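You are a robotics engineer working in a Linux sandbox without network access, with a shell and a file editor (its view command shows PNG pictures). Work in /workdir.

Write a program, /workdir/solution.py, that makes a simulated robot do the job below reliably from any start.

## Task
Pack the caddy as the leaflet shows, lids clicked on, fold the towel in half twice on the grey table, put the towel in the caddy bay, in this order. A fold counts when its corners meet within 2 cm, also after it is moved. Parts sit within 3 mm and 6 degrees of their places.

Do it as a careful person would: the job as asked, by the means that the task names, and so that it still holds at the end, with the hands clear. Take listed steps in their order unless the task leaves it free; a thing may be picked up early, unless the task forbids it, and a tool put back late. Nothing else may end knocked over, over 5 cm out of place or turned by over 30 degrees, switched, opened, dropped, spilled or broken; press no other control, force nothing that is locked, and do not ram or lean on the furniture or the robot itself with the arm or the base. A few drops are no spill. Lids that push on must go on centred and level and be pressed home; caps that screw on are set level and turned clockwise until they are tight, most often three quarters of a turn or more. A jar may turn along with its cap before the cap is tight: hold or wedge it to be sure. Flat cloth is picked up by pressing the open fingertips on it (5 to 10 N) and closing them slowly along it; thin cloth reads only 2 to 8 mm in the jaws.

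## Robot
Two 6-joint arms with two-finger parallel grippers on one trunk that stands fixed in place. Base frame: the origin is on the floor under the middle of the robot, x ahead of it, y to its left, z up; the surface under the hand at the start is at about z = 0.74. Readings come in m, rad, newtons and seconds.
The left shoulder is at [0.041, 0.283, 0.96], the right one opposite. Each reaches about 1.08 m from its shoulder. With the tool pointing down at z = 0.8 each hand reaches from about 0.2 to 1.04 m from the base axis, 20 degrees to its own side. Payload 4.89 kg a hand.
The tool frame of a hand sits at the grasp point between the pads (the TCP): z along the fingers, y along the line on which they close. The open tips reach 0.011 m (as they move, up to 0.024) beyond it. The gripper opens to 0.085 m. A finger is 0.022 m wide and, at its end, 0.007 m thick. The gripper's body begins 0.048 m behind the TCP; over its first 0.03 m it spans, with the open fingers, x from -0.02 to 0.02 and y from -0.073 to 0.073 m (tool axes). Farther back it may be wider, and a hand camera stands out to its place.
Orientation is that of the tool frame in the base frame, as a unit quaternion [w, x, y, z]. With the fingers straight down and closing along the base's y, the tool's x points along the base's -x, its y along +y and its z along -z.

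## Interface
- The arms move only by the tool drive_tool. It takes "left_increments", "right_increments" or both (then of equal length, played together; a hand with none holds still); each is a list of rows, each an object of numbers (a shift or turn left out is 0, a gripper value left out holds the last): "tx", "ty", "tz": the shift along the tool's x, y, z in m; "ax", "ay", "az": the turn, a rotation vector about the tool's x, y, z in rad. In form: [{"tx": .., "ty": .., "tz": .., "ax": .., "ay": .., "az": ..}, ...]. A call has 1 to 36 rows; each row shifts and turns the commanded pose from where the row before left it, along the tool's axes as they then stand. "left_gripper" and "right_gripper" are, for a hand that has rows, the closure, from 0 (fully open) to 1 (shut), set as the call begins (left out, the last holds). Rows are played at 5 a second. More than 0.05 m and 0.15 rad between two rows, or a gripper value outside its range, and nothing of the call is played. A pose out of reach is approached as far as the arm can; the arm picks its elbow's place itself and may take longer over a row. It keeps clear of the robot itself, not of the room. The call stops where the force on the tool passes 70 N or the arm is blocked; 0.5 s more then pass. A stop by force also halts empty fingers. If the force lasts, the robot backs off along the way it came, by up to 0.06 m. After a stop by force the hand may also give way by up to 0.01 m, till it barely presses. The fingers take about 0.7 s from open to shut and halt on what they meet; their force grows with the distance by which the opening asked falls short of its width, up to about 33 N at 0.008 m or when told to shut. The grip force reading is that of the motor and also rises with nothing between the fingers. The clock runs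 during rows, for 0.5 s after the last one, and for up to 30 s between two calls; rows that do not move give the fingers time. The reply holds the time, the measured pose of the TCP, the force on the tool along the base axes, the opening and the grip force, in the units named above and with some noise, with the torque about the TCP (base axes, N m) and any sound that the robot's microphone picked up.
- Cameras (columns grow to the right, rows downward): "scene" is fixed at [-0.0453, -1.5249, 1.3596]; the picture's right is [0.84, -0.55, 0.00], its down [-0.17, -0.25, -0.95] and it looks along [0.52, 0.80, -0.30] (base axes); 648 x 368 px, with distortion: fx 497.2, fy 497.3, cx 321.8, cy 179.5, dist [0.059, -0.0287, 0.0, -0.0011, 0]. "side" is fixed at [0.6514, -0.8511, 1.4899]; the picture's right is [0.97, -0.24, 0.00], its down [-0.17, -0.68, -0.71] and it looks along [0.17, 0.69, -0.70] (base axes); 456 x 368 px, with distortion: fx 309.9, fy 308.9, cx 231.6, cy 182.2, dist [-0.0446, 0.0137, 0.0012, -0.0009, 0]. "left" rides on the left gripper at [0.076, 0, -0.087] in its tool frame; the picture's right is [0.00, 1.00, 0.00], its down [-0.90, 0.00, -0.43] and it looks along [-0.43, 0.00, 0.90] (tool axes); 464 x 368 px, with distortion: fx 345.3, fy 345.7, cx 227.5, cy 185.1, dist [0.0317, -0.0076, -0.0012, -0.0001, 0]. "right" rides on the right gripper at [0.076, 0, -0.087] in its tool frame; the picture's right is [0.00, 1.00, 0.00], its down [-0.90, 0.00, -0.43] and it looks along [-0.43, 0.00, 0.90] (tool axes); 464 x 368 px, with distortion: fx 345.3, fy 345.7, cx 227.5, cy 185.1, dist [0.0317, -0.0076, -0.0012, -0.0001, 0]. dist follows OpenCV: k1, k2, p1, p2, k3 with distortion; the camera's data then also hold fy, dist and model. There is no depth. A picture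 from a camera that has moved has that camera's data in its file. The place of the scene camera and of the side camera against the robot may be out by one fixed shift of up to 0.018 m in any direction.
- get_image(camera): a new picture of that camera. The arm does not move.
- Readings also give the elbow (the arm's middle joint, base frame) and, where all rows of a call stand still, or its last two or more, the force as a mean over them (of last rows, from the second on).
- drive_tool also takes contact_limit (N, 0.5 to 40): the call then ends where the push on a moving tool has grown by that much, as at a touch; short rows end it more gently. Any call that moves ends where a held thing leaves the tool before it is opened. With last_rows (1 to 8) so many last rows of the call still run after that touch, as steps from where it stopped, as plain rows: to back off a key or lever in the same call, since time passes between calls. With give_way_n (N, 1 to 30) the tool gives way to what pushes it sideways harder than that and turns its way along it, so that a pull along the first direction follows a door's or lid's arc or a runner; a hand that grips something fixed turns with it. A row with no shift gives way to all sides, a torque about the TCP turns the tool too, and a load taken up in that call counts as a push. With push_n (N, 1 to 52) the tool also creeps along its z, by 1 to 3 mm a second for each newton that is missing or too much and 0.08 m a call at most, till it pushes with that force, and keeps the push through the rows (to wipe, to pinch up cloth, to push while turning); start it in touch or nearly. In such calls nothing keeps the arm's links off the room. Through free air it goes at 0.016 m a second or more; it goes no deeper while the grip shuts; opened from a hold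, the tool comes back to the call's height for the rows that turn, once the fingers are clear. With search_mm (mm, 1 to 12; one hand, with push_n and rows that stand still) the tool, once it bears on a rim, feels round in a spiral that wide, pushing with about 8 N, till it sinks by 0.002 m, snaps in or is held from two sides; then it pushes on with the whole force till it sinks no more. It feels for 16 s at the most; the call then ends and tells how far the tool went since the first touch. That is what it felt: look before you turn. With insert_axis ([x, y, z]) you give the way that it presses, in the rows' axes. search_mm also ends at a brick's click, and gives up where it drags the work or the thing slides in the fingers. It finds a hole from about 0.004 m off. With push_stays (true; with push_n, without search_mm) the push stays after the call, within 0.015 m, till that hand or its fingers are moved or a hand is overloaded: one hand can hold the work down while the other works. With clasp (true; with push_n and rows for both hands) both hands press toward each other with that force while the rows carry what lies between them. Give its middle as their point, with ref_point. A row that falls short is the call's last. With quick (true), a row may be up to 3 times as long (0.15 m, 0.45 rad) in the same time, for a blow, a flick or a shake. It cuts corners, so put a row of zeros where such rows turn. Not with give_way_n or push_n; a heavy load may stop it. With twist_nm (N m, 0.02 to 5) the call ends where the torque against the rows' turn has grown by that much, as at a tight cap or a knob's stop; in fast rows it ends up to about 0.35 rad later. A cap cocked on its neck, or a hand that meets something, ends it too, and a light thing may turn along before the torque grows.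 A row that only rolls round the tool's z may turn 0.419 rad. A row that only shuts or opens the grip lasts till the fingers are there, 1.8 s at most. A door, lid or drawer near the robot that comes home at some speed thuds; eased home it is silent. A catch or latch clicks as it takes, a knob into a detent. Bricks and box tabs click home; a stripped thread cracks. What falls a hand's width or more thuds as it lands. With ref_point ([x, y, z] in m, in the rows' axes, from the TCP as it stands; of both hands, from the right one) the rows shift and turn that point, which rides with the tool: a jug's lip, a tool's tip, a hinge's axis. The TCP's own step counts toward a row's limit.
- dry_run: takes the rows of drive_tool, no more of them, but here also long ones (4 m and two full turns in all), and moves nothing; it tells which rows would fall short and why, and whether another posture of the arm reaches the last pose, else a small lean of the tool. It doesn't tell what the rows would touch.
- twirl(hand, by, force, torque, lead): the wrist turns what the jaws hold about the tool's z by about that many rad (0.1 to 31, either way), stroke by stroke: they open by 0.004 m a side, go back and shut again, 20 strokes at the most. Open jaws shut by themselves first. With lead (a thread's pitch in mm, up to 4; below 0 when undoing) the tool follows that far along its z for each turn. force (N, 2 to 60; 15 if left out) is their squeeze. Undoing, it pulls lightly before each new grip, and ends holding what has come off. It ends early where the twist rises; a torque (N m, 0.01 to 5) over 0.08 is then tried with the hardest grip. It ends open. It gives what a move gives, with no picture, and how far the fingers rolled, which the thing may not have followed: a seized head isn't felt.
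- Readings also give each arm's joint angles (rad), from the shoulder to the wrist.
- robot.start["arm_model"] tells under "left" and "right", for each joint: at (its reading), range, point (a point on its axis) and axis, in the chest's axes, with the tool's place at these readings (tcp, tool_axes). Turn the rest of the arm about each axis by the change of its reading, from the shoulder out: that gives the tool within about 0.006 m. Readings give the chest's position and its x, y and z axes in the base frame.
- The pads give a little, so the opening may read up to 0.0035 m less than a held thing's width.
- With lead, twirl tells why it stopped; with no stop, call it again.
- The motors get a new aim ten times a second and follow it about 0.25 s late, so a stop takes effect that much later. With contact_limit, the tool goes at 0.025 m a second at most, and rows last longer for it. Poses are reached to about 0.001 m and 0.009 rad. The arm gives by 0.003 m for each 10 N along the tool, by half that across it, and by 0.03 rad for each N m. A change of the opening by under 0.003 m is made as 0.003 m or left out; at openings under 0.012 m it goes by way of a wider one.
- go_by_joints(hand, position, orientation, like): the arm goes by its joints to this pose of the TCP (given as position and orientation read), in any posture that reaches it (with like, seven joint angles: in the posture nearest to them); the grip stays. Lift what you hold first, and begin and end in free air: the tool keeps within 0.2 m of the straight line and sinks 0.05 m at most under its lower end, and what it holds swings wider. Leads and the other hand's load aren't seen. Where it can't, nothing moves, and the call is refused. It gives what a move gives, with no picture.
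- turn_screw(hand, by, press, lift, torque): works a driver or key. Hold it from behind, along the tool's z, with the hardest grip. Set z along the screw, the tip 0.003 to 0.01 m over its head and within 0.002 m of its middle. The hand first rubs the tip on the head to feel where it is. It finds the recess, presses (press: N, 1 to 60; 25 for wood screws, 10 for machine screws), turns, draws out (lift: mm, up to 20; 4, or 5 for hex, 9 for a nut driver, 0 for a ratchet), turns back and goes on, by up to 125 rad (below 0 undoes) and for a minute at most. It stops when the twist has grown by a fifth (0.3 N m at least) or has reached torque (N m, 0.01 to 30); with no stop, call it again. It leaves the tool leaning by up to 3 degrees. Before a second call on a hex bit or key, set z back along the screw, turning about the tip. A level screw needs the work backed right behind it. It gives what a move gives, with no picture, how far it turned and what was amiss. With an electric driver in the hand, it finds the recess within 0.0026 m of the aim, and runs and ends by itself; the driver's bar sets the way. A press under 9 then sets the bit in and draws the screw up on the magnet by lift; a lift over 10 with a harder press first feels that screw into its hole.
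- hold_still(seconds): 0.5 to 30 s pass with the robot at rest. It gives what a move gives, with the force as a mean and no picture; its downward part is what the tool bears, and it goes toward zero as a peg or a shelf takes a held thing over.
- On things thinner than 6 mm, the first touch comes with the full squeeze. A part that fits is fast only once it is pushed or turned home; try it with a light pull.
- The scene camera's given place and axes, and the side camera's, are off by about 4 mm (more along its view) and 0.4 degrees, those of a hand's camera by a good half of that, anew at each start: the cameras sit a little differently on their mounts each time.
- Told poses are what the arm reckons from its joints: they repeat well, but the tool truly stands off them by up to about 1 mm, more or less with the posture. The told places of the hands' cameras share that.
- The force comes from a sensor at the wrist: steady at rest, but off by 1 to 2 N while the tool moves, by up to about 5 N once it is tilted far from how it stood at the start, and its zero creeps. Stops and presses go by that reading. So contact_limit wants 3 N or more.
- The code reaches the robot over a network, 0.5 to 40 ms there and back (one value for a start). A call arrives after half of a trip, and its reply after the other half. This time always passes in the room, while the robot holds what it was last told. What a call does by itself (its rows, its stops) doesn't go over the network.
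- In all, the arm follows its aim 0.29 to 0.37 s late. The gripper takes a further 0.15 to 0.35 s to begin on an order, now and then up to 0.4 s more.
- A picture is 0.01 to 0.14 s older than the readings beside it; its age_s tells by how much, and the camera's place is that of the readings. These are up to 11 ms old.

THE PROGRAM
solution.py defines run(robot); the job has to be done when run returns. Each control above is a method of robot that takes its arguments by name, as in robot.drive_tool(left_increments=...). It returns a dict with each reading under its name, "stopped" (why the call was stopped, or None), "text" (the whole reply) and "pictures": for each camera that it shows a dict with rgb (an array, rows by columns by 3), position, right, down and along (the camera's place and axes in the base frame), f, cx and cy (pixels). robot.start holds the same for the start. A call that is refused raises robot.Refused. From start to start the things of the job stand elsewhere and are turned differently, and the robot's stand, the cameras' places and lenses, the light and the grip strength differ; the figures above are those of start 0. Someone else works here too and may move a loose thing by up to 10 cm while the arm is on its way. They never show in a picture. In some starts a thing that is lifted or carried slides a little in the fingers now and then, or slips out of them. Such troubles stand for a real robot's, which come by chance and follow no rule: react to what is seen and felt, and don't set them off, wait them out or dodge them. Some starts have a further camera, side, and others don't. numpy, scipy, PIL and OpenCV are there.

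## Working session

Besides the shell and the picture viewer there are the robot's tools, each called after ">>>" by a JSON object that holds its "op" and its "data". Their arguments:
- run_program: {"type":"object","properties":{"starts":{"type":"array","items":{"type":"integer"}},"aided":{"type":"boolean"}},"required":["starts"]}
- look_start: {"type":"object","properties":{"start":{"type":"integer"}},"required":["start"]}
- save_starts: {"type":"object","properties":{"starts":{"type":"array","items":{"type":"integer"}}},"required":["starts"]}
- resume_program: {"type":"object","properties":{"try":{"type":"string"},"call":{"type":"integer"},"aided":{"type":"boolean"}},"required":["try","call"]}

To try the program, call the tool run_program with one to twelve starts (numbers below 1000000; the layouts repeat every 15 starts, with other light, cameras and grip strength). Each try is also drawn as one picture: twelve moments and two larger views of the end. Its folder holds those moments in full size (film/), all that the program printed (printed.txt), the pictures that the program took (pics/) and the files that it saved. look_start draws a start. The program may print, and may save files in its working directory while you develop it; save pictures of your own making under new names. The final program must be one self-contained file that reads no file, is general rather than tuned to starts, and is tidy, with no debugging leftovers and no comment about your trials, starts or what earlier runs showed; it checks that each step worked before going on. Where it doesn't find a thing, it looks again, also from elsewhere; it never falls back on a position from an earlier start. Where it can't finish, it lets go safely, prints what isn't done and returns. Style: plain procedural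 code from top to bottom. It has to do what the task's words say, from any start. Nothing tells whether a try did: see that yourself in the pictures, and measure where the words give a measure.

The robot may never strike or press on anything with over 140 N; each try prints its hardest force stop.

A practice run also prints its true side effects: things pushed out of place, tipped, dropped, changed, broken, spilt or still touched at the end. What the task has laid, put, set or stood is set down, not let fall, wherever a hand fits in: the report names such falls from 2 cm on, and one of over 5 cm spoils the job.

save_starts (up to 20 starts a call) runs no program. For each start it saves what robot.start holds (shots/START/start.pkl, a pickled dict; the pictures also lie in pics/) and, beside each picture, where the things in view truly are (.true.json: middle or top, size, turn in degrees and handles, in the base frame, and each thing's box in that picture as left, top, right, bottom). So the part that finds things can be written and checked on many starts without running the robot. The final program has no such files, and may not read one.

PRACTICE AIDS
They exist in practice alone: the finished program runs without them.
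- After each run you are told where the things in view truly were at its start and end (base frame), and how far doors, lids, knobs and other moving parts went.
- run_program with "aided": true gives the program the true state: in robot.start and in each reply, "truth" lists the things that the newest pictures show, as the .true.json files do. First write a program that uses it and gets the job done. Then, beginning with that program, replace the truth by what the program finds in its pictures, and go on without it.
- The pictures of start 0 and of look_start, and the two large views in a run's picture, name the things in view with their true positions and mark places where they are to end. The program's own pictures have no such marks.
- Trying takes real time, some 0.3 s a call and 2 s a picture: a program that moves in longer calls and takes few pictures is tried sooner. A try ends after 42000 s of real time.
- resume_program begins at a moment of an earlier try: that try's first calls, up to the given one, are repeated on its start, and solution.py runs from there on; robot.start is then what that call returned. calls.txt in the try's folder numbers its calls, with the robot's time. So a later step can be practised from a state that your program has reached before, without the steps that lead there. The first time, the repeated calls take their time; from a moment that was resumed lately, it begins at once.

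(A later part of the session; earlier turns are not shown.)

```bash
cd /workdir && cat src/c_vision.py
```

```text
# ---------------------------------------------------------------- seeing

def make_view(picture, hand, pose, opening):
    """A picture without distortion or colour cast, with its camera and what the fingers hide."""
    lens = np.array([[picture["f"], 0, picture["cx"]], [0, picture.get("fy", picture["f"]), picture["cy"]],
                     [0, 0, 1.0]])
    size = picture["rgb"].shape[1::-1]
    maps = cv2.initUndistortRectifyMap(lens, np.array(picture.get("dist", np.zeros(5)), float), None, lens,
                                       size, cv2.CV_32FC1)
    rgb = cv2.remap(picture["rgb"].astype(np.float32), *maps, cv2.INTER_CUBIC, borderMode=cv2.BORDER_REPLICATE)
    view = {"hand": hand, "lens": lens, "size": size, "position": np.array(picture["position"], float),
            "axes": np.array([picture["right"], picture["down"], picture["along"]], float)}
    view["clear"] = np.zeros(size[::-1], np.uint8)
    view["clear"][3:-3, 3:-3] = 1
    for side in (-1, 1):
        finger = [(x * half, side * (opening / 2 + y), tip_reach(opening) + z) for x in (-1, 1)
                  for half, y, z in ((0.013, -0.002, 0.001), (0.013, 0.009, 0.001), (0.014, 0.021, -0.025),
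                                     (0.018, 0.062 - opening / 3, -0.06), (0.013, -0.003, -0.06))]
        corners = project(view, pose[:3] + np.array(finger) @ tool_axes(pose).T)
        cv2.fillConvexPoly(view["clear"], cv2.convexHull(corners.astype(np.int32)), 0)
    if hand not in state["white"]:
        pixels = cv2.blur(rgb, (5, 5))[view["clear"] > 0]
        top = pixels.max(1)
        grey = np.median(pixels[(pixels.min(1) > 0.78 * top) & (top > 50) & (top < 235)], axis=0)
        state["white"][hand] = (grey / grey.mean()).astype(np.float32)
    view["rgb"] = np.maximum(rgb, 0) / state["white"][hand]
    view["grey"] = view["rgb"].mean(2)
    view["hsv"] = cv2.cvtColor(cv2.GaussianBlur(view["rgb"], (0, 0), 0.8), cv2.COLOR_RGB2HSV)
    return view


def look(hand):
    picture = state["robot"].get_image(camera=hand)["pictures"][hand]
    return make_view(picture, hand, pose_of(hand), float(reading(hand, "opening")))


def camera(view):
    """Position and axes of the view's camera, put right by what is known of its mount."""
    mount = state["mount"][view["hand"]]
    return view["position"] + mount[:3] @ view["axes"], Rotation.from_rotvec(mount[3:]).as_matrix() @ view["axes"]


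def project(view, points):
    position, axes = camera(view)
    seen = (np.asarray(points, float) - position) @ (view["lens"] @ axes).T
    return seen[..., :2] / np.maximum(seen[..., 2:], 0.01)


def on_level(view, pixels, z):
    """Where the lines of sight through pixels meet the level plane at height z."""
    position, axes = camera(view)
    pixels = np.asarray(pixels, float)
    sight = np.concatenate([pixels, np.ones_like(pixels[..., :1])], -1) @ np.linalg.inv(view["lens"] @ axes).T
    return (position + sight * (z - position[2]) / np.minimum(sight[..., 2:], -1e-6))[..., :2]


def sample(image, pixels):
    pixels = np.asarray(pixels, np.float32)
    flat = pixels.reshape(-1, pixels.shape[-2], 2)
    values = cv2.remap(image.astype(np.float32), flat[..., 0], flat[..., 1], cv2.INTER_LINEAR)
    return values.reshape(pixels.shape[:-1] + image.shape[2:])


def plan_grid(middle, half_x, half_y, cell):
    """Table points as a picture: x grows with the row and y with the column."""
    xs, ys = (np.arange(-half, half, cell) for half in (half_x, half_y))
    return np.stack(np.meshgrid(xs + middle[0], ys + middle[1], indexing="ij"), -1)


def plan_view(view, image, grid, z):
    return sample(image, project(view, np.dstack([grid, np.full(grid.shape[:2], z)])))


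def painted(view, colour):
    hue, tolerance, least, most = PAINT[colour]
    h, s, v = cv2.split(view["hsv"])
    return ((np.abs(wrapped(h - hue, 360)) < tolerance) & (s > least) & (s <= most) & (v > 14)
            & (view["clear"] > 0)).astype(np.uint8)


def tint(view, colour):
    """How much of a colour each pixel has, in a measure that mixes evenly across a blurred edge."""
    pure = cv2.cvtColor(np.array([[[PAINT[colour][0], 1, 1]]], np.float32), cv2.COLOR_HSV2RGB)[0, 0]
    return view["rgb"] @ unit(pure - pure.mean())


def blobs(mask, least):
    """The pixels (column, row) of each patch of a mask, the largest first."""
    count, labels, stats, _ = cv2.connectedComponentsWithStats(mask.astype(np.uint8))
    order = sorted(range(1, count), key=lambda k: -stats[k, cv2.CC_STAT_AREA])
    return [np.argwhere(labels == k)[:, ::-1] for k in order if stats[k, cv2.CC_STAT_AREA] >= least]


def disc_mean(image, radius):
    reach = int(np.ceil(radius))
    disc = (np.hypot(*np.mgrid[-reach:reach + 1, -reach:reach + 1]) <= radius).astype(np.float32)
    return cv2.filter2D(image.astype(np.float32), -1, disc / disc.sum(), borderType=cv2.BORDER_CONSTANT)


# A shape is a list of convex parts; each part is given by the closed loops that span it.

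def loop(corners, spacing):
    corners = np.array(corners, float)
    return np.concatenate([np.linspace(a, b, max(1, int(length(b - a) / spacing)), endpoint=False)
                           for a, b in zip(corners, np.roll(corners, -1, 0))])


def box_part(x0, x1, y0, y1, heights, spacing):
    return [loop([(x0, y0, z), (x1, y0, z), (x1, y1, z), (x0, y1, z)], spacing) for z in heights]


def round_shape(profile):
    angles = np.arange(60) * np.pi / 30
    rings = [np.c_[radius * heading(angles).T, np.full(60, z)] for radius, z in profile]
    return [[a, b] for a, b in zip(rings, rings[1:])]


def caddy_shape():
    return [box_part(-0.096, 0.1, -0.1375, 0.1375, (TABLE, BAY_TOP), 0.005),
            box_part(0.094, 0.165, -0.1375, 0.1375, (TABLE, ROW_TOP), 0.005),
            box_part(-0.064, 0.0134, -0.1925, -0.135, (TABLE, TABLE + 0.0125), 0.005)]


def bottle_shape(foot):
    profile = [(0.028, z) for z in np.arange(0.003, 0.065, 0.01)]
    profile += [(0.027, 0.072), (0.025, 0.087), (0.027, 0.102), (0.028, 0.112), (NECK / 2, 0.124),
                (NECK / 2, 0.132), (NECK / 2, BOTTLE_HEIGHT)]
    return round_shape([(radius, foot + z) for radius, z in profile])


def lid_shape(foot):
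    return round_shape([(LID_WIDTH / 2, foot), (LID_WIDTH / 2, foot + LID_HEIGHT - 0.001)])


def display_shape(foot):
    return [box_part(DISPLAY_X - 0.0083, DISPLAY_X + 0.0083, -0.0174, 0.0174, [foot + WATCH_HEIGHT], 0.001)]


def divider_shape(foot):
    """The bright upper edge of a divider: its top and the two bevels."""
    edge = [(-0.0315, 0.056), (-0.0157, DIVIDER_HEIGHT), (0.0157, DIVIDER_HEIGHT), (0.0315, 0.056)]
    return [[loop([(x0, -0.0015, foot + z0), (x1, -0.0015, foot + z1), (x1, 0.0015, foot + z1),
                   (x0, 0.0015, foot + z0)], 0.0007)] for (x0, z0), (x1, z1) in zip(edge, edge[1:])]


def outline(view, shape, place):
    """The points of a shape on its outline in a view, and the outward direction there."""
    fine = 3
    filled = np.zeros((view["size"][1] * fine, view["size"][0] * fine), np.uint8)
    points, ahead = [], []
    for part in shape:
        corners = (project(view, placed(place, np.concatenate(part))) + 0.5) * fine - 0.5
        cv2.fillConvexPoly(filled, cv2.convexHull(np.round(corners * 16).astype(np.int32)), 1, shift=4)
        for ring in part:
            points.append((ring + np.roll(ring, -1, 0)) / 2)
            ahead.append(np.roll(ring, -1, 0))
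    points, ahead = np.concatenate(points), np.concatenate(ahead)
    pixels = project(view, placed(place, points))
    normals = unit(project(view, placed(place, ahead)) - pixels)[:, ::-1] * [1, -1]
    outer, inner = (sample(filled, (pixels + way * 0.7 * normals + 0.5) * fine - 0.5) > 0.5 for way in (1, -1))
    normals[outer] *= -1
    keep = (outer != inner) & (sample(view["clear"], pixels) > 0.99)
    return points[keep], pixels[keep], normals[keep]


def find_edges(view, colour, pixels, normals, search):
    """How far out along each normal the thing ends, in pixels; not a number where that isn't seen.

    The thing is known by its colour or by being "light" or "dark" against what is around it.
    """
    steps = np.arange(-search - 2, search + 2.01, 0.5)
    lines = pixels[:, None] + steps[:, None] * normals[:, None]
    image = tint(view, colour) if colour in PAINT else view["grey"] * (1 if colour == "light" else -1)
    profile = sample(cv2.GaussianBlur(image, (0, 0), 0.7), lines)
    fall = (profile[:, :-2] - profile[:, 2:]) * (sample(view["clear"], lines)[:, 1:-1] > 0.99)
    if colour in PAINT:
        mask = painted(view, colour)
        inside, outside = (sample(mask, lines[:, 1:-1] + way * 2.5 * normals[:, None]) for way in (-1, 1))
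        allowed = (inside > 0.5) & (outside < 0.5)
    else:
        allowed = np.ones(fall.shape, bool)
    allowed[:, :2] = allowed[:, -2:] = False
    rows = np.arange(len(pixels))
    best = np.clip(np.argmax(fall * allowed, 1), 1, fall.shape[1] - 2)
    before, peak, after = (fall[rows, best + k] for k in (-1, 0, 1))
    offsets = steps[best + 1] + 0.25 * (after - before) / np.maximum(2 * peak - before - after, 1e-6)
    good = allowed[rows, best] & (peak >= np.maximum(before, after)) & (peak > (1.5 if colour in PAINT else 3.0))
    return np.where(good, offsets - 0.3 * (colour in PAINT), np.nan)


def fit(views, shape, colour, place, searches=(12, 5, 2.5), free="xyh"):
    """Fit a shape's outline to the edges in views.

    What may change: x, y, the heading (h), the height (z) and the mount of the views' camera (m).
    Gives the place, the change of height and the share of the outline that lies on an edge.
    """
    hand = views[0]["hand"]
    values = np.array([*place, 0.0, *state["mount"][hand]])
    chosen = np.array([name in free for name in "xyhzmmmmmm"])
    expected = np.array([0.05, 0.05, 0.3, 0.02, 0.003, 0.003, 0.003, 0.006, 0.006, 0.006])
    centre = np.array([*place, 0.0, *np.zeros(6)])
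    share = 0.0

    def misses(trial, marks):
        values[chosen] = trial
        state["mount"][hand] = values[4:].copy()
        return np.concatenate([((project(view, placed(values, points + [0, 0, values[3]])) - edges) * normals).sum(1)
                               for view, points, edges, normals in marks] + [((values - centre) / expected)[chosen]])

    for search in searches:
        marks, total = [], 0
        lifted = [[ring + [0, 0, values[3]] for ring in part] for part in shape]
        for view in views:
            points, pixels, normals = outline(view, lifted, values)
            if len(points) < 10:
                continue
            offsets = find_edges(view, colour, pixels, normals, search)
            seen = ~np.isnan(offsets)
            total += len(points)
            marks.append((view, points[seen] - [0, 0, values[3]], (pixels + offsets[:, None] * normals)[seen],
                          normals[seen]))
        if sum(len(mark[1]) for mark in marks) < 12:
            return values[:3], values[3], 0.0
        best = least_squares(misses, values[chosen], args=(marks,), loss="cauchy", f_scale=search / 4,
                             x_scale=expected[chosen], max_nfev=25).x
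        share = np.sum(np.abs(misses(best, marks)[:-chosen.sum()]) < 1.5) / total
    return values[:3], values[3], share


# ---------------------------------------------------------------- finding the things

def table_grid(cell):
    return plan_grid((0.87, -0.12), 0.3, 0.78, cell)


def ground(point):
    """The height of the table, or of the caddy's floor, at a point."""
    point = relative(state["caddy"], point)
    inside = np.all(np.abs(point - (0.034, 0.0)) < (0.129, 0.136)) or np.all(np.abs(point - POCKET) < (0.036, 0.027))
    return CADDY_FLOOR if inside else TABLE


def under_leaflet(points):
    """Which table points lie under or behind the leaflet, whose pictures look like the parts."""
    behind, aside = np.moveaxis(points - state["rack"][:2], -1, 0)
    return (behind > 0.1) & (np.abs(aside + 0.075) < 0.27)


def caddy_only(view):
    """The view without the bottles and lids that may stand before the caddy's outline."""
    covered = cv2.dilate(sum(painted(view, colour) for colour in COLOURS), np.ones((13, 13), np.uint8))
    return {**view, "clear": view["clear"] * (covered == 0)}


def find_table_edge(view):
    """The x of the table's near edge, where the dark floor ends in a view from over the table."""
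    grid = plan_grid(state["caddy"][:2] - (0.2, 0.0), 0.1, 0.2, 0.0005)
    grey, clear = (plan_view(view, image, grid, TABLE) for image in (view["grey"], view["clear"]))
    steps = np.log((grey[6:] + 8) / (grey[:-6] + 8)) * (clear[6:] * clear[:-6] > 0.99)
    return grid[3 + np.argmax(np.median(steps, 1)), 0, 0]


def find_caddy(view):
    """The caddy's place: blue just inside its outline and not just outside."""
    view, grid, guesses = caddy_only(view), table_grid(0.005), []
    blue, clear = (plan_view(view, image, grid, TABLE + 0.03) for image in (painted(view, "blue"), view["clear"]))
    for angle in np.arange(-30, 31, 4) * DEGREE:
        points = relative((0.0, 0.0, angle), plan_grid((0.0, 0.0), 0.25, 0.25, 0.005))
        outside = (np.abs(points - (0.0345, 0.0)) - (0.1305, 0.1375)).max(-1)
        scores = cv2.filter2D(2 * blue - clear, -1, -np.sign(outside) * (np.abs(outside) < 0.03),
                              borderType=cv2.BORDER_CONSTANT)
        guesses.append((scores.max(), *grid[np.unravel_index(np.argmax(scores), scores.shape)], angle))
    place, _, share = fit([view], caddy_shape(), "blue", max(guesses)[1:], (16, 10, 5, 2.5))
    return place if share > 0.55 and len(outline(view, caddy_shape(), place)[0]) > 80 else None


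def round_part(kind, foot):
    return bottle_shape(foot) if kind == "bottle" else lid_shape(foot)


def find_round(views, kind, colour):
    """The place of the bottle or the lid of a colour, outside the caddy's bottle row."""
    cell = 0.003
    grid = table_grid(cell)
    inside, seen, around = np.zeros((3, *grid.shape[:2]))
    for view in views:
        mask = painted(view, colour)
        for z in ((0.015, 0.045, 0.075, 0.11, 0.135) if kind == "bottle" else (0.01,)):
            paint, clear = (plan_view(view, image, grid, TABLE + z) for image in (mask, view["clear"]))
            inside += disc_mean(paint, 0.022 / cell)
            seen += disc_mean(clear, 0.022 / cell)
            if kind == "lid":
                around += (25 * disc_mean(paint, 0.04 / cell) - 16 * disc_mean(paint, 0.032 / cell)) / 9
    score = (inside - 2 * around) / (seen + (1.0 if kind == "bottle" else 0.2))
    score[np.all(np.abs(relative(state["caddy"], grid) - (ROW_X, 0.0)) < (0.05, 0.15), axis=-1)] = 0
    score[under_leaflet(grid)] = 0
    for _ in range(3):
        point = grid[np.unravel_index(np.argmax(score), score.shape)]
        if score.max() < 0.4:
            break
        score[length(grid - point) < 0.03] = 0
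        for view in views:
            place, _, share = fit([view], round_part(kind, ground(point)), colour, (*point, 0.0), (8, 4, 2.5), "xy")
            if share > 0.5 and length(place[:2] - point) < 0.015:
                return place
    return None


def find_watch(view, foot=TABLE):
    """The stopwatch's place, heading toward its buttons: a light display off the middle of a black case."""
    grid = table_grid(0.0015)
    grey, clear = (plan_view(view, image, grid, foot + WATCH_HEIGHT) for image in (view["grey"], view["clear"]))
    red = plan_view(view, tint(view, "red") * painted(view, "red"), grid, foot + WATCH_HEIGHT / 2)
    dark = cv2.morphologyEx(grey, cv2.MORPH_OPEN, cv2.getStructuringElement(cv2.MORPH_ELLIPSE, (15, 15)))
    found = []
    for patch in blobs((grey > 1.7 * dark + 12) & (clear > 0.99) & ~under_leaflet(grid), 130):
        middle, sides, angle = cv2.minAreaRect(grid[patch[:, 1], patch[:, 0]].astype(np.float32))
        if not (0.028 < max(sides) < 0.042 and 0.011 < min(sides) < 0.024):
            continue
        angle = angle * DEGREE + (np.pi / 2 if sides[0] > sides[1] else 0.0)
        signs = []
        for way in (angle, angle + np.pi):
            ahead, aside = np.moveaxis(relative((*middle, way), grid), -1, 0)
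            buttons = np.hypot(ahead - 0.024, np.abs(aside) - 0.0105) < 0.005
            beyond_case = (np.abs(ahead - 0.034) < 0.004) & (np.abs(aside) < 0.01)
            signs.append(red[buttons].max(initial=0) + grey[beyond_case].sum() / 70)
        angle += np.pi * np.argmax(signs)
        place, _, share = fit([view], display_shape(foot), "light",
                              (*(middle - DISPLAY_X * heading(angle)), wrapped(angle)), (4, 2.5))
        if share > 0.7:
            found.append((max(signs) - min(signs), place))
    return max(found, key=lambda item: item[0])[1] if found else None


def find_rack(view):
    """The place of the wooden rack behind the caddy, heading along its grooves."""
    grid = table_grid(0.002)
    wood = plan_view(view, painted(view, "brown"), grid, TABLE + 0.015) > 0.5
    wood = cv2.morphologyEx(wood.astype(np.uint8), cv2.MORPH_CLOSE, np.ones((9, 9), np.uint8))
    for patch in blobs(cv2.morphologyEx(wood, cv2.MORPH_OPEN, np.ones((9, 9), np.uint8)), 400):
        middle, sides, angle = cv2.minAreaRect(grid[patch[:, 1], patch[:, 0]].astype(np.float32))
        if 0.06 < max(sides) < 0.13 and 0.025 < min(sides) < 0.07:
            return np.array([*middle, wrapped(angle * DEGREE + (np.pi / 2 if sides[0] > sides[1] else 0.0), np.pi)])
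    return None


def find_dividers(view, rack):
    """The places of the dividers in a view along the rack: thin light edges of a known course."""
    xs = np.linspace(-0.03, 0.03, 21)
    course = np.c_[xs, 0 * xs, CADDY_FLOOR + DIVIDER_HEIGHT - np.maximum(np.abs(xs) - 0.0157, 0) * 1.27]
    grid = plan_grid((0.0, 0.0), 0.036, 0.06, 0.001)
    grey = cv2.GaussianBlur(view["grey"], (0, 0), 1.0)
    angles = rack[2] + np.arange(-12, 13, 3) * DEGREE
    scores = []
    for angle in angles:
        points = np.pad(placed(rack, grid), ((0, 0), (0, 0), (0, 1)))[:, :, None] + placed((0, 0, angle), course)
        across = np.array([*(0.0035 * heading(angle + np.pi / 2)), 0.0])
        edge, *flanks = (sample(grey, project(view, points + side * across)) for side in (0, -1, 1))
        scores.append(np.tanh(5 * (edge / (np.maximum(*flanks) + 1) - 1)).mean(-1))
    scores, found = np.array(scores), []
    for _ in range(3):
        k, row, column = np.unravel_index(np.argmax(scores), scores.shape)
        if scores[k, row, column] < 0.25:
            break
        scores[:, np.abs(grid[..., 1] - grid[row, column, 1]) < 0.025] = 0
        place, _, share = fit([view], divider_shape(CADDY_FLOOR), "light", (*placed(rack, grid[row, column]), angles[k]),
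                              (3, 2, 1.5))
        if share > 0.5:
            found.append(place)
    return sorted(found, key=lambda place: place[1])


def towel_plan(view, cell, z=TABLE + 0.005):
    """A plan of the table, and in it the mask of the towel and of what the view shows."""
    grid = plan_grid((0.8, 0.0), 0.35, 0.7, cell)
    mask = painted(view, "pink") & ((view["hsv"][..., 1] < 0.62) | (painted(view, "red") == 0))
    cloth, clear = (plan_view(view, image, grid, z) for image in (mask, view["clear"]))
    return grid, cv2.morphologyEx((cloth > 0.5).astype(np.uint8), cv2.MORPH_OPEN, np.ones((3, 3), np.uint8)), clear > 0.99


def find_towel(view, cell):
    """Points all over the towel."""
    grid, cloth, _ = towel_plan(view, cell)
    patches = blobs(cloth, 0.008 / cell ** 2)
    return grid[patches[0][:, 1], patches[0][:, 0]] if patches else None


def towel_outline(view, z=TABLE + 0.005):
    """The towel's outline, anticlockwise in steps of a millimetre, and which of its points are truly seen."""
    grid, cloth, clear = towel_plan(view, 0.001, z)
    contours = cv2.findContours(cloth, cv2.RETR_EXTERNAL, cv2.CHAIN_APPROX_NONE)[0]
    contour = max(contours, key=cv2.contourArea, default=None)
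    if contour is None or cv2.contourArea(contour) < 600:
        raise Trouble("can't see the towel")
    columns, rows = contour[:, 0].T
    points = uniform_filter1d(grid[rows, columns], 3, axis=0, mode="wrap")
    seen = cv2.erode(clear.astype(np.uint8), np.ones((7, 7), np.uint8))[rows, columns] > 0
    gone = np.concatenate([[0.0], np.cumsum(length(np.diff(points, axis=0)))])
    index = np.searchsorted(gone, np.arange(0.0, gone[-1], 0.001))
    return points[index], seen[index]


def towel_corners(points, seen, span=40):
    """The outward corners of an outline: the tip, the two edges' ways from it, its angle and its crookedness."""
    before, after = np.roll(points, span // 2, 0) - points, np.roll(points, -(span // 2), 0) - points
    angles = (bearing(before.T) - bearing(after.T)) % (2 * np.pi)
    corners = []
    for k in np.flatnonzero((angles < 135 * DEGREE) & (angles <= minimum_filter1d(angles, span, mode="wrap"))):
        sides = [np.take(np.arange(len(points)), k + way * np.arange(6, span), mode="wrap") for way in (1, -1)]
        sides = [points[side[seen[side]]] for side in sides]
        if not seen[k] or min(map(len, sides)) < 12:
            continue
        lines = [np.linalg.svd(side - side.mean(0), full_matrices=False) for side in sides]
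        ways = np.array([axes[0] * np.sign(axes[0] @ (side.mean(0) - points[k])) for side, (_, _, axes) in zip(sides, lines)])
        normals = np.array([axes[1] for _, _, axes in lines])
        tip = np.linalg.lstsq(normals, [normal @ side.mean(0) for normal, side in zip(normals, sides)], rcond=None)[0]
        corners.append({"tip": tip if length(tip - points[k]) < 0.006 else points[k], "ways": ways,
                        "angle": np.arccos(np.clip(ways[0] @ ways[1], -1, 1)), "index": k,
                        "crooked": max(spread[1] for _, spread, _ in lines) / np.sqrt(span) + length(tip - points[k]) / 5})
    return corners


def square_corner(points, seen, way):
    """Where two edges of an outline meet, toward a diagonal way; the tip itself may curl and isn't used."""
    offsets = np.abs(points - points[np.argmax(points @ way)])
    edges = [seen & (offsets[:, k] < 0.03) & (np.abs(offsets[:, 1 - k] - 0.046) < 0.02) for k in (0, 1)]
    if not all(edge.any() for edge in edges):
        raise Trouble("a corner of the towel isn't square")
    return np.array([np.median(points[edge, k]) for k, edge in enumerate(edges)])


def read_leaflet(view):
    """The colours of the four round bottle tops in the leaflet's plan, from the robot's left."""
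    blue = painted(view, "blue") | (view["grey"] < 0.45 * np.percentile(view["grey"], 90))
    spots = []
    for colour in COLOURS:
        hue, tolerance = PAINT[colour][:2]
        h, s, _ = cv2.split(view["hsv"])
        for patch in blobs((np.abs(wrapped(h - hue, 360)) < tolerance + 2) & (s > 0.45) & (view["clear"] > 0), 50):
            middle, radius = cv2.minEnclosingCircle(patch.astype(np.float32))
            ring = np.array(middle) + (1.2 * radius + 1) * heading(np.arange(24) * np.pi / 12).T
            if len(patch) > 0.55 * np.pi * radius ** 2 and sample(blue, ring).mean() > 0.5:
                spots.append((colour, np.array(middle), radius))
    for _, middle, radius in spots:
        row = [(on_level(view, pixel, TABLE)[1], colour) for colour, pixel, _ in spots
               if length(pixel - middle) < 9.5 * radius and abs(pixel[1] - middle[1]) < 1.5 * radius]
        if sorted(colour for _, colour in row) == sorted(COLOURS):
            return [colour for _, colour in sorted(row, reverse=True)]
    return None
```

```bash
cd /workdir && sed -n 1,330p src/d_pack.py
```

```text
# ---------------------------------------------------------------- keeping clear

def obstacles(without=None):
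    """What stands on the table, as rounded upright blocks: x, y, heading, half sides, rounding, top."""
    caddy, rack = state["caddy"], state["rack"]
    parts = [(-0.0945, 0.0, 0.002, 0.1375, BAY_TOP), (0.0, 0.136, 0.096, 0.002, BAY_TOP),
             (0.0, -0.136, 0.096, 0.002, BAY_TOP), (ROW_X, 0.0, 0.0355, 0.1375, ROW_TOP),
             (ROW_X, 0.0, 0.02, PITCH, CADDY_FLOOR + DIVIDER_HEIGHT), (*POCKET, 0.039, 0.03, TABLE + 0.0125)]
    blocks = [(*placed(caddy, part[:2]), caddy[2], *part[2:4], 0.0, part[4]) for part in parts]
    blocks.append((*rack, 0.02, 0.047, 0.0, RACK_TOP))
    blocks += [(rack[0] + 0.1 + behind, rack[1] - 0.075, 0.0, 0.1, 0.225, 0.0, TABLE + height)
               for behind, height in ((0.095, 0.03), (0.12, 0.1), (0.15, 0.3))]
    blocks += [(*place, *SIZES[thing[0]][:3], ground(place) + SIZES[thing[0]][3])
               for thing, place in state["loose"].items() if thing != without]
    for kind, colour in state["stowed"]:
        if kind in ("bottle", "lid"):
            radius, top = (0.028, CADDY_FLOOR + BOTTLE_HEIGHT) if kind == "bottle" else (0.02, LID_SEAT + SPOUT_TOP)
            blocks.append((*compartment(colour), 0.0, 0.0, radius, top))
    blocks += [(*point, 0.0, 0.0, 0.0, 0.02, TABLE + 0.05) for point in state["towel"]]
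    return np.array(blocks)


def beside(blocks, points):
    """How far each point is from each block, seen from above."""
    offsets = points[..., None, :2] - blocks[:, :2]
    sides = np.stack([(offsets * heading(blocks[:, 2] + turn).T).sum(-1) for turn in (0.0, np.pi / 2)], -1)
    return length(np.maximum(np.abs(sides) - blocks[:, 3:5], 0.0)) - blocks[:, 5]


def hand_balls(opening):
    """The hand as balls (x, y, z, radius) in the tool frame; the last eight are the fingertips."""
    tip = tip_reach(opening)
    balls = [(0.0, 0.0, -0.09, 0.042), (0.0, 0.0, -0.14, 0.045), (0.0, 0.0, -0.19, 0.05), (0.0, 0.0, -0.242, 0.06),
             (0.082, 0.0, -0.095, 0.028), (0.045, 0.0, -0.115, 0.02)]
    for side in (-1, 1):
        balls += [(0.0, side * 0.05, -0.063, 0.023), (0.0, side * (opening / 4 + 0.031), -0.036, 0.017),
                  (0.0, side * (opening / 2 + 0.01), tip - 0.032, 0.013)]
    balls += [(x, side * (opening / 2 + 0.0035), tip - z, 0.005) for side in (-1, 1) for x in (-0.007, 0.007)
              for z in (0.004, 0.016)]
    return np.array(balls)


def clearance(blocks, hand, pose, opening):
    """The least room between the hand with its wrist and the things or the table."""
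    balls = hand_balls(opening)
    points = np.vstack([wrist_joints(hand, pose)[1:], pose[:3] + balls[:, :3] @ tool_axes(pose).T])
    radii = np.array([0.06, 0.06, *balls[:, 3]])
    level, above = beside(blocks, points), points[:, 2:] - blocks[:, 6]
    apart = np.where((level > 0) & (above > 0), np.hypot(level, above), np.maximum(level, above)).min(1)
    return min((apart - radii).min(), (points[:, 2] - radii - TABLE)[:-8].min())


def least_heights(poses, margin):
    """How high the TCP has to be at each pose for the hand and its load to pass over everything."""
    held = state["held"]
    blocks = obstacles(held["thing"])
    balls = np.vstack([hand_balls(held["width"])[:-4], held["load"]])
    offsets = balls[:, :3] @ np.swapaxes(tool_axes(poses), 1, 2)
    near = beside(blocks, poses[:, None, :3] + offsets) < balls[:, 3:] + margin
    under = np.array([*balls[:-1, 3], 0.0]) - offsets[..., 2]
    return np.maximum((np.where(near, blocks[:, 6], 0.0).max(-1) + under).max(-1), TABLE + under[:, -1]) + 0.015


def carry(goal):
    """Take what a hand holds to a pose: low over the table, and round the things rather than over them."""
    hand = state["held"]["hand"]
    start = pose_of(hand)

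    def poses_at(points):
        gone, left = length(points - start[:2]), length(points - goal[:2])
        poses = start + np.outer(gone / (gone + left + 1e-9), goal - start)
        poses[:, :2] = points
        return poses

    grid = plan_grid((start + goal) / 2, *(np.abs(goal - start)[:2] / 2 + 0.16), 0.01)
    points = grid.reshape(-1, 2)
    heights = np.concatenate([least_heights(poses_at(line), 0.02) for line in grid])
    too_far = length(points - PAN_AXIS[hand][:2]) - length(np.array([start, goal])[:, :2] - PAN_AXIS[hand][:2]).max()
    toll = 40 * (heights - heights.min()) + 100 * np.maximum(too_far, 0) + 100 * np.maximum(0.66 - points[:, 0], 0)
    first, last = (np.argmin(length(points - pose[:2])) for pose in (start, goal))
    links = cKDTree(points).query_pairs(0.015, output_type="ndarray").T
    costs = length(points[links[0]] - points[links[1]]) * (1 + toll[links].mean(0))
    onward = dijkstra(coo_matrix((costs, links), shape=(len(points),) * 2), False, last, True)[1]
    way = [first]
    while way[-1] != last:
        way.append(onward[way[-1]])
    way = np.array([start[:2]] * 3 + list(points[way[1:-1]]) + [goal[:2]] * 3)
    poses = poses_at(np.vstack([start[:2], uniform_filter1d(way, 5, axis=0, mode="nearest")[1:-1], goal[:2]]))
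    heights = maximum_filter1d(least_heights(poses, 0.008), 3)
    heights[-1] = max(heights[-1], goal[2])
    apart = length(poses[:, None, :2] - poses[:, :2])
    poses[:, 2] = (heights - 2 * apart).max(1)
    step = 0.016 if state["held"]["thing"][0] == "bottle" else 0.03
    move(hand, *(within_reach(hand, pose, 0.004) for pose in [*poses[:-1:2], poses[-1]]), step=step, rest=1)
    if abs(reading(hand, "opening") - state["held"]["width"]) > 0.006:
        state["held"] = None
        raise Trouble("what the hand held slipped out of the fingers")


def travel(hand, goal, height=0.96, **options):
    """Take an empty hand to a pose by way of a height at which it clears everything."""
    here = pose_of(hand)
    ways = [within_reach(hand, at_height(pose, height)) for pose in (here, goal) if pose[2] < height - 0.005]
    move(hand, *ways, goal, **options)


def overview_pose(hand):
    return pose_at((0.62, 0.30, 1.2), -35 * DEGREE, 5 * DEGREE) if hand == "left" else pose_at((0.7, -0.4, 1.2))


# ---------------------------------------------------------------- taking stock

def lookouts():
    """Poses from which the right hand's camera sees the table, part by part."""
    return [pose_at((x, y, z), yaw * DEGREE, tilt * DEGREE) for x, y, z, yaw, tilt in (
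        (0.70, -0.45, 1.2, 0, 0), (0.74, -0.16, 1.18, 0, 10), (0.72, -0.66, 1.18, 0, 5), (0.84, -0.3, 1.1, 20, 10),
        (0.66, -0.08, 1.15, 35, 10), (0.92, -0.45, 1.05, -90, 0), (0.92, -0.45, 1.05, 90, 0), (0.6, -0.35, 1.25, 0, -10))]


def search_for(name, finder, first=()):
    """Look from one pose after another until the finder makes out its thing."""
    for pose in [*first, *lookouts()]:
        travel("right", within_reach("right", pose), rest=1, opening=FULL_OPENING)
        found = finder(look("right"))
        if found is not None:
            return found
    raise Trouble(f"can't find the {name}")


def above_caddy(yaw=0.0):
    middle = placed(state["caddy"], (0.04, -0.01))
    return pose_at((*(middle - 0.04 * heading(yaw)), 1.1), yaw)


def calibrate():
    """See the caddy from three sides and from close by, and learn from it how the right camera sits."""
    views = []
    for pose in (above_caddy(np.pi / 2), above_caddy(), above_caddy(-np.pi / 2),
                 pose_at((*placed(state["caddy"], (0.1, 0.0)), 0.97), -np.pi / 2),
                 pose_at((*placed(state["caddy"], (0.1, 0.0)), 0.97), state["caddy"][2])):
        move("right", pose, rest=2)
        views.append(look("right"))
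    place, _, share = fit(views, caddy_shape(), "blue", state["caddy"], (12, 6, 3, 2), "xyhm")
    if share < 0.6:
        state["mount"]["right"] = np.zeros(6)
        raise Trouble("the views of the caddy don't agree")
    state["caddy"] = place
    state["edge"] = np.mean([find_table_edge(view) for view in (views[0], views[2])])


def track_caddy(view):
    """Make sure, as far as a view shows it, that the caddy stands where it was; a good view measures it anew."""
    view = caddy_only(view)
    view["clear"] = view["clear"] * (cv2.GaussianBlur(view["grey"], (0, 0), 3) > 30)
    shown = len(outline(view, caddy_shape(), state["caddy"])[0])
    place, _, share = fit([view], caddy_shape(), "blue", state["caddy"], (8, 4, 2.5))
    note("track", place - state["caddy"], shown, share)
    if shown > 30 and share < 0.25:
        raise Trouble("the caddy isn't where it was seen")
    if shown > 45 and share > 0.75:
        state["caddy"] = place


def refind_caddy():
    state["caddy"] = search_for("caddy", find_caddy, [above_caddy()])


def locate(things):
    """Look over the table until the things are seen, noting all that lies about; gives those that were."""
    views, seen = [look("left")], set()
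    towel = find_towel(views[0], 0.025)
    if towel is not None:
        state["towel"] = towel
    for pose in lookouts()[1:]:
        travel("right", within_reach("right", pose), rest=1, opening=FULL_OPENING)
        views = [look("right"), *views[-2:]]
        for thing in [(kind, colour) for kind in ("bottle", "lid") for colour in COLOURS] + [WATCH]:
            if thing not in state["stowed"] | seen:
                place = find_watch(views[0]) if thing == WATCH else find_round(views, *thing)
                if place is not None:
                    state["loose"][thing] = place
                    seen.add(thing)
        if seen.issuperset(things):
            break
    return [thing for thing in things if thing in seen]


# ---------------------------------------------------------------- dividers

def holding_divider(place, above=0.0):
    """The pose of the hand that holds an upright divider by its faces."""
    return tips_at((*place[:2], CADDY_FLOOR + DIVIDER_HEIGHT - DIVIDER_GRIP + above), place[2], 15 * DEGREE, 0.003)


def racked_dividers():
    rack = state["rack"]
    side_view = pose_at((*placed(rack, (-0.02, 0.0)), 0.94), rack[2] - np.pi / 2)
    travel("right", within_reach("right", side_view), rest=2, opening=FULL_OPENING)
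    return find_dividers(look("right"), rack)


def pick_divider(place):
    """Take a divider out of the rack and lift it clear of the others."""
    grasp = holding_divider(place)
    move("right", within_reach("right", at_height(grasp, 0.94)), raised(grasp, 0.04), opening=0.02, rest=1)
    again, _, share = fit([look("right")], divider_shape(CADDY_FLOOR), "light", place, (4, 2.5), "y")
    if share < 0.35 or length(again[:2] - place[:2]) > 0.002:
        raise Trouble("the divider isn't where it was seen")
    if feel("right", grasp, 6.0):
        raise Trouble("the fingers met something over the rack")
    settle("right", grasp)
    if not 0.0005 < set_jaws("right", 0.0) < 0.006:
        set_jaws("right", 0.02)
        raise Trouble("missed the divider")
    state["held"] = {"hand": "right", "thing": DIVIDER, "opening": 0.016, "groove": place}
    move("right", raised(grasp, 0.03), within_reach("right", raised(grasp, 0.088), 0.004), step=0.02)


def lower_divider(seat, rim):
    """Feel the held divider into the slot at a place, whose rim has this height, and let it go there."""
    entry = rim - CADDY_FLOOR
    for aside in ((0, 0), (-2, 0), (2, 0), (-4, 0), (4, 0), (0, -1.7), (0, 1.7), (-6, 0), (6, 0)):
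        place = (*placed(seat, np.array(aside) / 1000), seat[2])
        move("right", at_height(pose_of("right"), holding_divider(place, entry + 0.008)[2]),
             holding_divider(place, entry + 0.008), rest=1)
        settle("right", holding_divider(place, entry + 0.008))
        feel("right", holding_divider(place, entry - 0.012), 6.0, 0.002)
        note("divider at", aside, (pose_of("right") - holding_divider(seat, entry))[:3] * 1000, reading("right", "force"))
        if pose_of("right")[2] < holding_divider(place, entry - 0.0045)[2]:
            break
    else:
        raise Trouble("the divider doesn't enter its slot")
    feel("right", holding_divider(place, -0.006), 10.0, 0.005)
    if pose_of("right")[2] > holding_divider(seat, 0.0015)[2]:
        wait(["right"], 10, push_n=20, insert_axis=[float(value) for value in -tool_axes(pose_of("right"))[2]])
    short = pose_of("right")[2] - holding_divider(seat)[2]
    note("divider short", short, reading("right", "force"))
    if short > 0.012:
        raise Trouble("the divider sticks in its slot")
    release()
    move("right", at_height(pose_of("right"), 0.87))
    return short


def insert_divider(y):
    dividers = racked_dividers()
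    if not dividers:
        state["rack"] = search_for("rack", find_rack)
        raise Trouble("no divider seen in the rack")
    pick_divider(dividers[0])

    def seat():
        return np.array([*placed(state["caddy"], (ROW_X, y)), state["caddy"][2]])

    move("right", holding_divider(seat(), 0.088), holding_divider(seat(), 0.072), step=0.025, rest=1)
    track_caddy(look("right"))
    if lower_divider(seat(), ROW_TOP) > 0.0015:
        top = tips_at((*seat()[:2], CADDY_FLOOR + DIVIDER_HEIGHT), seat()[2], 0.0, 0.0)
        move("right", raised(top, 0.02), opening=0.0, rest=3)
        feel("right", raised(top, -0.006), 8.0, 0.002)
        note("divider top", pose_of("right")[2] - top[2])
        if pose_of("right")[2] > top[2] + 0.002:
            wait(["right"], 10, push_n=30)


# ---------------------------------------------------------------- picking up and setting down

def name_of(thing):
    return " ".join(thing[::-1])


def grasp_for(thing, place, yaw, tilt):
    """The pose that grasps a thing, the opening to come with and the width to be found."""
    point = place[:2]
    if thing[0] == "bottle":
        opening, width = 0.06, NECK
        ahead, z = 0.009 * np.sin(tilt), 0.127 + 0.009 * np.sin(tilt) ** 2
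    elif thing[0] == "lid":
        opening, width = 0.066, LID_WIDTH
        ahead, z = 0.012 * np.sin(tilt), 0.003 + 0.011 * abs(np.sin(tilt))
    else:
        across = abs(wrapped(yaw - place[2], np.pi)) < np.pi / 4
        opening, width = (0.066, WATCH_WIDTH) if across else (0.078, WATCH_LENGTH)
        ahead, z = 0.0, 0.003 + 0.011 * abs(np.sin(tilt)) if across or tilt else 0.0145
    return tips_at((*(point + ahead * heading(yaw)), ground(place) + z), yaw, tilt, width), opening, width


def plan_grasp(thing):
    """The cost, hand, yaw and tilt of the best grasp on a thing, and whether it can go into the caddy so."""
    place, blocks, plans = state["loose"][thing], obstacles(thing), []
    for hand in HANDS:
        outward = outward_yaw(hand, place)
        if thing == WATCH:
            ways = [(wrapped(place[2] + k * np.pi / 2), tilt) for k in range(4) for tilt in range(-48, 49, 8)]
        else:
            ways = [(outward + turn * DEGREE, tilt) for turn in range(-90, 91, 15)
                    for tilt in (0, 8, 16, 24, 32, 40, 44, 48, 52, 56, 60)]
            ways += [(outward + turn * DEGREE, -tilt) for turn in (-155, 155) for tilt in range(24, 61, 4)]
        for yaw, tilt in ways:
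            pose, opening, width = grasp_for(thing, place, yaw, tilt * DEGREE)
            spare = min(spare_reach(hand, pose), spare_reach(hand, backed(pose, 0.045)))
            if spare < 0.005 or abs(yaw) > 170 * DEGREE:
                continue
            room = min(clearance(blocks, hand, backed(pose, back), opening) for back in (0.0, 0.025, 0.05))
            direct = hand == "right" and (0 <= tilt <= 40 if thing[0] == "bottle" else tilt == 0 and width != WATCH_WIDTH)
            cost = (abs(tilt) + 10 * abs(yaw - outward) + 100 * (not direct) + 2000 * max(0.0, 0.016 - spare)
                    + 3000 * max(0.0, 0.015 - room) + 40000 * max(0.0, 0.004 - room))
            plans.append((cost, hand, yaw, tilt * DEGREE, direct))
    return min(plans, default=(np.inf, None, 0.0, 0.0, False))


def sight(view, thing):
    """A thing's place from close by, or None if it isn't about where it was."""
    place = state["loose"][thing]
    if thing == WATCH:
        fitted, _, share = fit([view], display_shape(ground(place)), "light", place, (12, 6, 2.5))
        return fitted if share > 0.7 else find_watch(view, ground(place))
    fitted, _, share = fit([view], round_part(thing[0], ground(place)), thing[1], place, (24, 10, 4, 2.5),
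                           "xy" if view["hand"] == "right" else "xyz")
    return fitted if share > 0.22 else find_round([view], *thing)


def close_on(hand, thing, place, yaw, tilt, opening=None):
    """Come down on a thing from just above it and grip it."""
    grasp, usual, width = grasp_for(thing, place, yaw, tilt)
    opening = opening or usual
    move(hand, backed(grasp, 0.035), opening=opening)
    if feel(hand, grasp, 5.0, 0.005):
        move(hand, backed(grasp, 0.045))
        raise Trouble(f"the fingers met something at the {name_of(thing)}")
```

```bash
cd /workdir && sed -n 331,580p src/d_pack.py
```

```text
    settle(hand, grasp)
    if not -0.0055 < set_jaws(hand, width - 0.008) - width < 0.006:
        set_jaws(hand, opening)
        move(hand, backed(grasp, 0.045))
        raise Trouble(f"missed the {name_of(thing)}")
    foot = (np.array([*place[:2], ground(place)]) - grasp[:3]) @ tool_axes(grasp)
    state["held"] = {"hand": hand, "thing": thing, "width": width, "opening": opening, "turn": yaw - place[2],
                     "tilt": tilt, "load": (*foot, np.hypot(*SIZES[thing[0]][:2]) + SIZES[thing[0]][2])}


def pick(thing):
    """Grasp a thing; True if it can go into the caddy in that grip."""
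    for _ in range(4):
        _, hand, yaw, tilt, direct = plan_grasp(thing)
        if hand is None:
            raise Trouble(f"the {name_of(thing)} is out of reach")
        other = HANDS[hand == "left"]
        if length((pose_of(other) - overview_pose(other))[:3]) > 0.01:
            travel(other, overview_pose(other))
        travel(hand, backed(grasp_for(thing, state["loose"][thing], yaw, tilt)[0], 0.045), opening=0.08, rest=1)
        place = sight(look(hand), thing)
        if place is None:
            raise Trouble(f"the {name_of(thing)} isn't where it was seen")
        change, state["loose"][thing] = place - state["loose"][thing], place
        if length(change[:2]) < 0.012 and abs(wrapped(change[2])) < 0.15:
            close_on(hand, thing, place, yaw + wrapped(change[2]), tilt)
            return direct
    raise Trouble(f"the {name_of(thing)} doesn't stay in place")


def release(opening=None):
    held, state["held"] = state["held"], None
    set_jaws(held["hand"], opening or held["opening"])
    state["loose"].pop(held["thing"], None)


def put_down():
    """Set what a hand holds on a free spot where the right hand can take it from straight above."""
    hand, thing, tilt = (state["held"][key] for key in ("hand", "thing", "tilt"))
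    blocks, here = obstacles(thing), pose_of(hand)
    spots = plan_grid((0.78, state["rack"][1] + 0.15), 0.1, 0.45, 0.01).reshape(-1, 2)
    room = np.minimum(beside(blocks, spots).min(1), 0.085)
    for spot in spots[np.argsort(0.05 * (length(spots - state["caddy"][:2]) + length(spots - here[:2])) - room)]:
        yaw = np.clip(here[5] + outward_yaw(hand, spot) - outward_yaw(hand, here), -170 * DEGREE, 170 * DEGREE)
        place = np.array([*spot, wrapped(yaw - state["held"]["turn"]) if thing == WATCH else 0.0])
        pose, opening, _ = grasp_for(thing, place, yaw, tilt)
        if (spare_reach("right", raised(grasp_for(thing, place, 0.0, 0.0)[0], 0.045)) > 0.025
                and spare_reach(hand, raised(pose, 0.1)) > 0.01 and clearance(blocks, hand, pose, opening) > 0.004):
            break
    else:
        raise Trouble("no free spot on the table")
    carry(raised(pose, 0.012))
    feel(hand, raised(pose, -0.015), 4.0)
    release()
    state["loose"][thing] = place
    move(hand, backed(pose_of(hand), 0.05))


def fetch(thing):
    """End with the thing in the right hand, in a grip that suits the caddy."""
    for _ in range(3):
        if pick(thing):
            return
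        put_down()
    raise Trouble(f"no good grip on the {name_of(thing)}")


# ---------------------------------------------------------------- bottles, lids and stopwatch

def compartment(colour, aside=(0.0, 0.0)):
    y = (1.5 - state["order"].index(colour)) * PITCH
    return np.array([*placed(state["caddy"], np.add((ROW_X, y), aside)), state["caddy"][2]])


def stow_bottle(colour):
    thing = ("bottle", colour)
    fetch(thing)
    tilt = state["held"]["tilt"]

    def standing(above=0.0):
        return raised(grasp_for(thing, compartment(colour), state["caddy"][2], tilt)[0], above)

    carry(standing(0.088))
    track_caddy(look("right"))
    move("right", standing(0.086))
    for last in (False, False, True):
        feel("right", standing(-0.008), 4.0, 0.005)
        note("bottle short", pose_of("right")[2] - standing()[2], reading("right", "force"))
        if pose_of("right")[2] > standing(0.015)[2]:
            move("right", standing(0.088), step=0.02)
            raise Trouble("the bottle doesn't go into its compartment")
        release(0.054)
        state["stowed"].add(thing)
        move("right", backed(standing(), 0.045), rest=1)
        place, _, share = fit([look("right")], bottle_shape(CADDY_FLOOR)[-4:], colour, compartment(colour),
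                              (14, 5, 2.5), "xy")
        off = relative(compartment(colour), place) * (share > 0.25)
        note("bottle off", off, share)
        state["mouth"][colour] = off
        if length(off) < 0.0018 or last:
            return
        close_on("right", thing, place, place[2], tilt, 0.054)
        move("right", raised(pose_of("right"), 0.003), standing(0.003), rest=1)
        settle("right", standing(0.003))


def press_lid(mouth):
    """Press a lid home with a fingertip on either side of its spout."""
    top = tips_at((*mouth[:2], LID_SEAT + LID_HEIGHT), mouth[2], 0.0, 0.024)
    move("right", raised(top, 0.01))
    set_jaws("right", 0.024)
    feel("right", raised(top, -0.006), 5.0, 0.002)
    note("lid top", pose_of("right")[2] - top[2], reading("right", "force"))
    for push in (25, 40, 52, 52):
        if "snap" not in state["heard"]:
            wait(["right"], 8, push_n=push)
            note("lid press", push, pose_of("right")[2] - top[2], reading("right", "force"))
    home = "snap" in state["heard"] or pose_of("right")[2] < top[2] + 0.0008
    follow({"right": [raised(top, 0.03)]}, openings={"right": 0.03})
    move("right", raised(top, 0.035))
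    return home


def click_lid(colour):
    thing = ("lid", colour)
    fetch(thing)

    def on_bottle(above=0.0):
        mouth = compartment(colour, state["mouth"][colour])
        return raised(grasp_for(thing, mouth, mouth[2], 0.0)[0], BOTTLE_HEIGHT + above)

    carry(on_bottle(0.02))
    track_caddy(look("right"))
    move("right", on_bottle(0.008), rest=1)
    settle("right", on_bottle(0.008))
    state["heard"] = ""
    feel("right", on_bottle(-0.018), 6.0, 0.002)
    note("lid touch", pose_of("right")[2] - on_bottle()[2], reading("right", "force"))
    wait(["right"], 6, push_n=16)
    note("lid push", pose_of("right")[2] - on_bottle()[2], reading("right", "force"))
    if not on_bottle(-0.022)[2] < pose_of("right")[2] < on_bottle(-0.005)[2]:
        move("right", on_bottle(0.02), step=0.01)
        raise Trouble("the lid doesn't go onto its bottle")
    release(0.058)
    state["stowed"].add(thing)
    if "snap" not in state["heard"] and not press_lid(compartment(colour, state["mouth"][colour])):
        print("Not done: no click from the", name_of(thing))


def stow_watch():
    state["loose"][WATCH] = search_for("stopwatch", find_watch)
    fetch(WATCH)
    turn = wrapped(state["held"]["turn"])

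    def pocket(aside=0.0):
        return np.array([*placed(state["caddy"], np.add(POCKET, (0.0, aside))), state["caddy"][2]])

    def lying(above=0.0, aside=0.0):
        return raised(grasp_for(WATCH, pocket(aside), pocket()[2] + turn, 0.0)[0], above)

    carry(lying(0.05, -0.006))
    meant, foot = pocket(-0.006), CADDY_FLOOR + pose_of("right")[2] - lying()[2]
    place, _, share = fit([look("right")], display_shape(foot), "light", meant, (12, 6, 2.5))
    note("watch in hand", place - meant, share)
    off = np.array([*(meant - place)[:2], 0.0, 0.0, 0.0, meant[2] - place[2]]) * (share > 0.6)
    if not feel("right", lying(0.016, -0.006) + off, 4.0):
        for aside in (0.0, -0.0015, 0.0015):
            move("right", lying(0.016, aside) + off, rest=1)
            settle("right", lying(0.016, aside) + off)
            feel("right", lying(-0.006, aside) + off, 4.0, 0.003)
            note("watch short", aside, pose_of("right")[2] - lying()[2], reading("right", "force"))
            if pose_of("right")[2] < lying(0.004)[2]:
                break
    if pose_of("right")[2] > lying(0.006)[2]:
        move("right", lying(0.05, -0.006), step=0.02)
        raise Trouble("the stopwatch doesn't go into its pocket")
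    release()
    move("right", lying(0.06), rest=1)
    state["loose"][WATCH] = pocket()
    place = sight(look("right"), WATCH)
    travel("right", above_caddy(), rest=1, opening=FULL_OPENING)
    track_caddy(look("right"))
    note("watch off", None if place is None else place - pocket())
    if place is None or length((place - pocket())[:2]) > 0.0025 or abs(wrapped(place[2] - pocket()[2])) > 5 * DEGREE:
        raise Trouble("the stopwatch doesn't lie right in its pocket")


def stow_next(kind, step):
    wanted = [(kind, colour) for colour in COLOURS if (kind, colour) not in state["stowed"]
              and (kind == "bottle" or ("bottle", colour) in state["stowed"])]
    if wanted:
        seen = locate(wanted)
        if not seen:
            raise Trouble(f"can't find a {kind}")
        step(min(seen, key=lambda thing: plan_grasp(thing)[0])[1])


def let_go():
    """Put whatever a hand holds down in a safe place."""
    try:
        if state["held"] and state["held"]["thing"] == DIVIDER:
            groove = state["held"]["groove"]
            move("right", at_height(pose_of("right"), holding_divider(groove, 0.088)[2]),
                 within_reach("right", holding_divider(groove, 0.088), 0.004), step=0.025)
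            lower_divider(groove, RACK_TOP)
        elif state["held"]:
            put_down()
    except Trouble:
        if state["held"]:
            feel(state["held"]["hand"], at_height(pose_of(state["held"]["hand"]), TABLE + 0.02), 4.0)
            release()


def attempt(step, *arguments, tries=5):
    for _ in range(tries):
        try:
            return step(*arguments)
        except Trouble as trouble:
            print("Trying again:", trouble)
            let_go()
            travel("left", overview_pose("left"))
            refind_caddy()
    raise Trouble("gave up after several tries")


def pack():
    move_hands({hand: [at_height(pose_of(hand), 1.1), overview_pose(hand)] for hand in HANDS},
               openings={hand: FULL_OPENING for hand in HANDS})
    state["caddy"] = search_for("caddy", find_caddy)
    attempt(calibrate)
    behind = pose_at((*placed(state["caddy"], (0.12, 0.02)), 1.05), 0.0, 15 * DEGREE)
    state["rack"] = search_for("rack", find_rack, [behind])
    reading_pose = pose_at((*placed(state["rack"], (-0.08, -0.06)), 1.03), 0.0, 30 * DEGREE)
    state["order"] = search_for("plan on the leaflet", read_leaflet,
                                [reading_pose, shifted(reading_pose, (0.04, -0.06, 0.0))])
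    for y in (-PITCH, 0.0, PITCH):
        attempt(insert_divider, y)
    for _ in COLOURS:
        attempt(stow_next, "bottle", stow_bottle)
    for _ in COLOURS:
        attempt(stow_next, "lid", click_lid)
    attempt(stow_watch)
```

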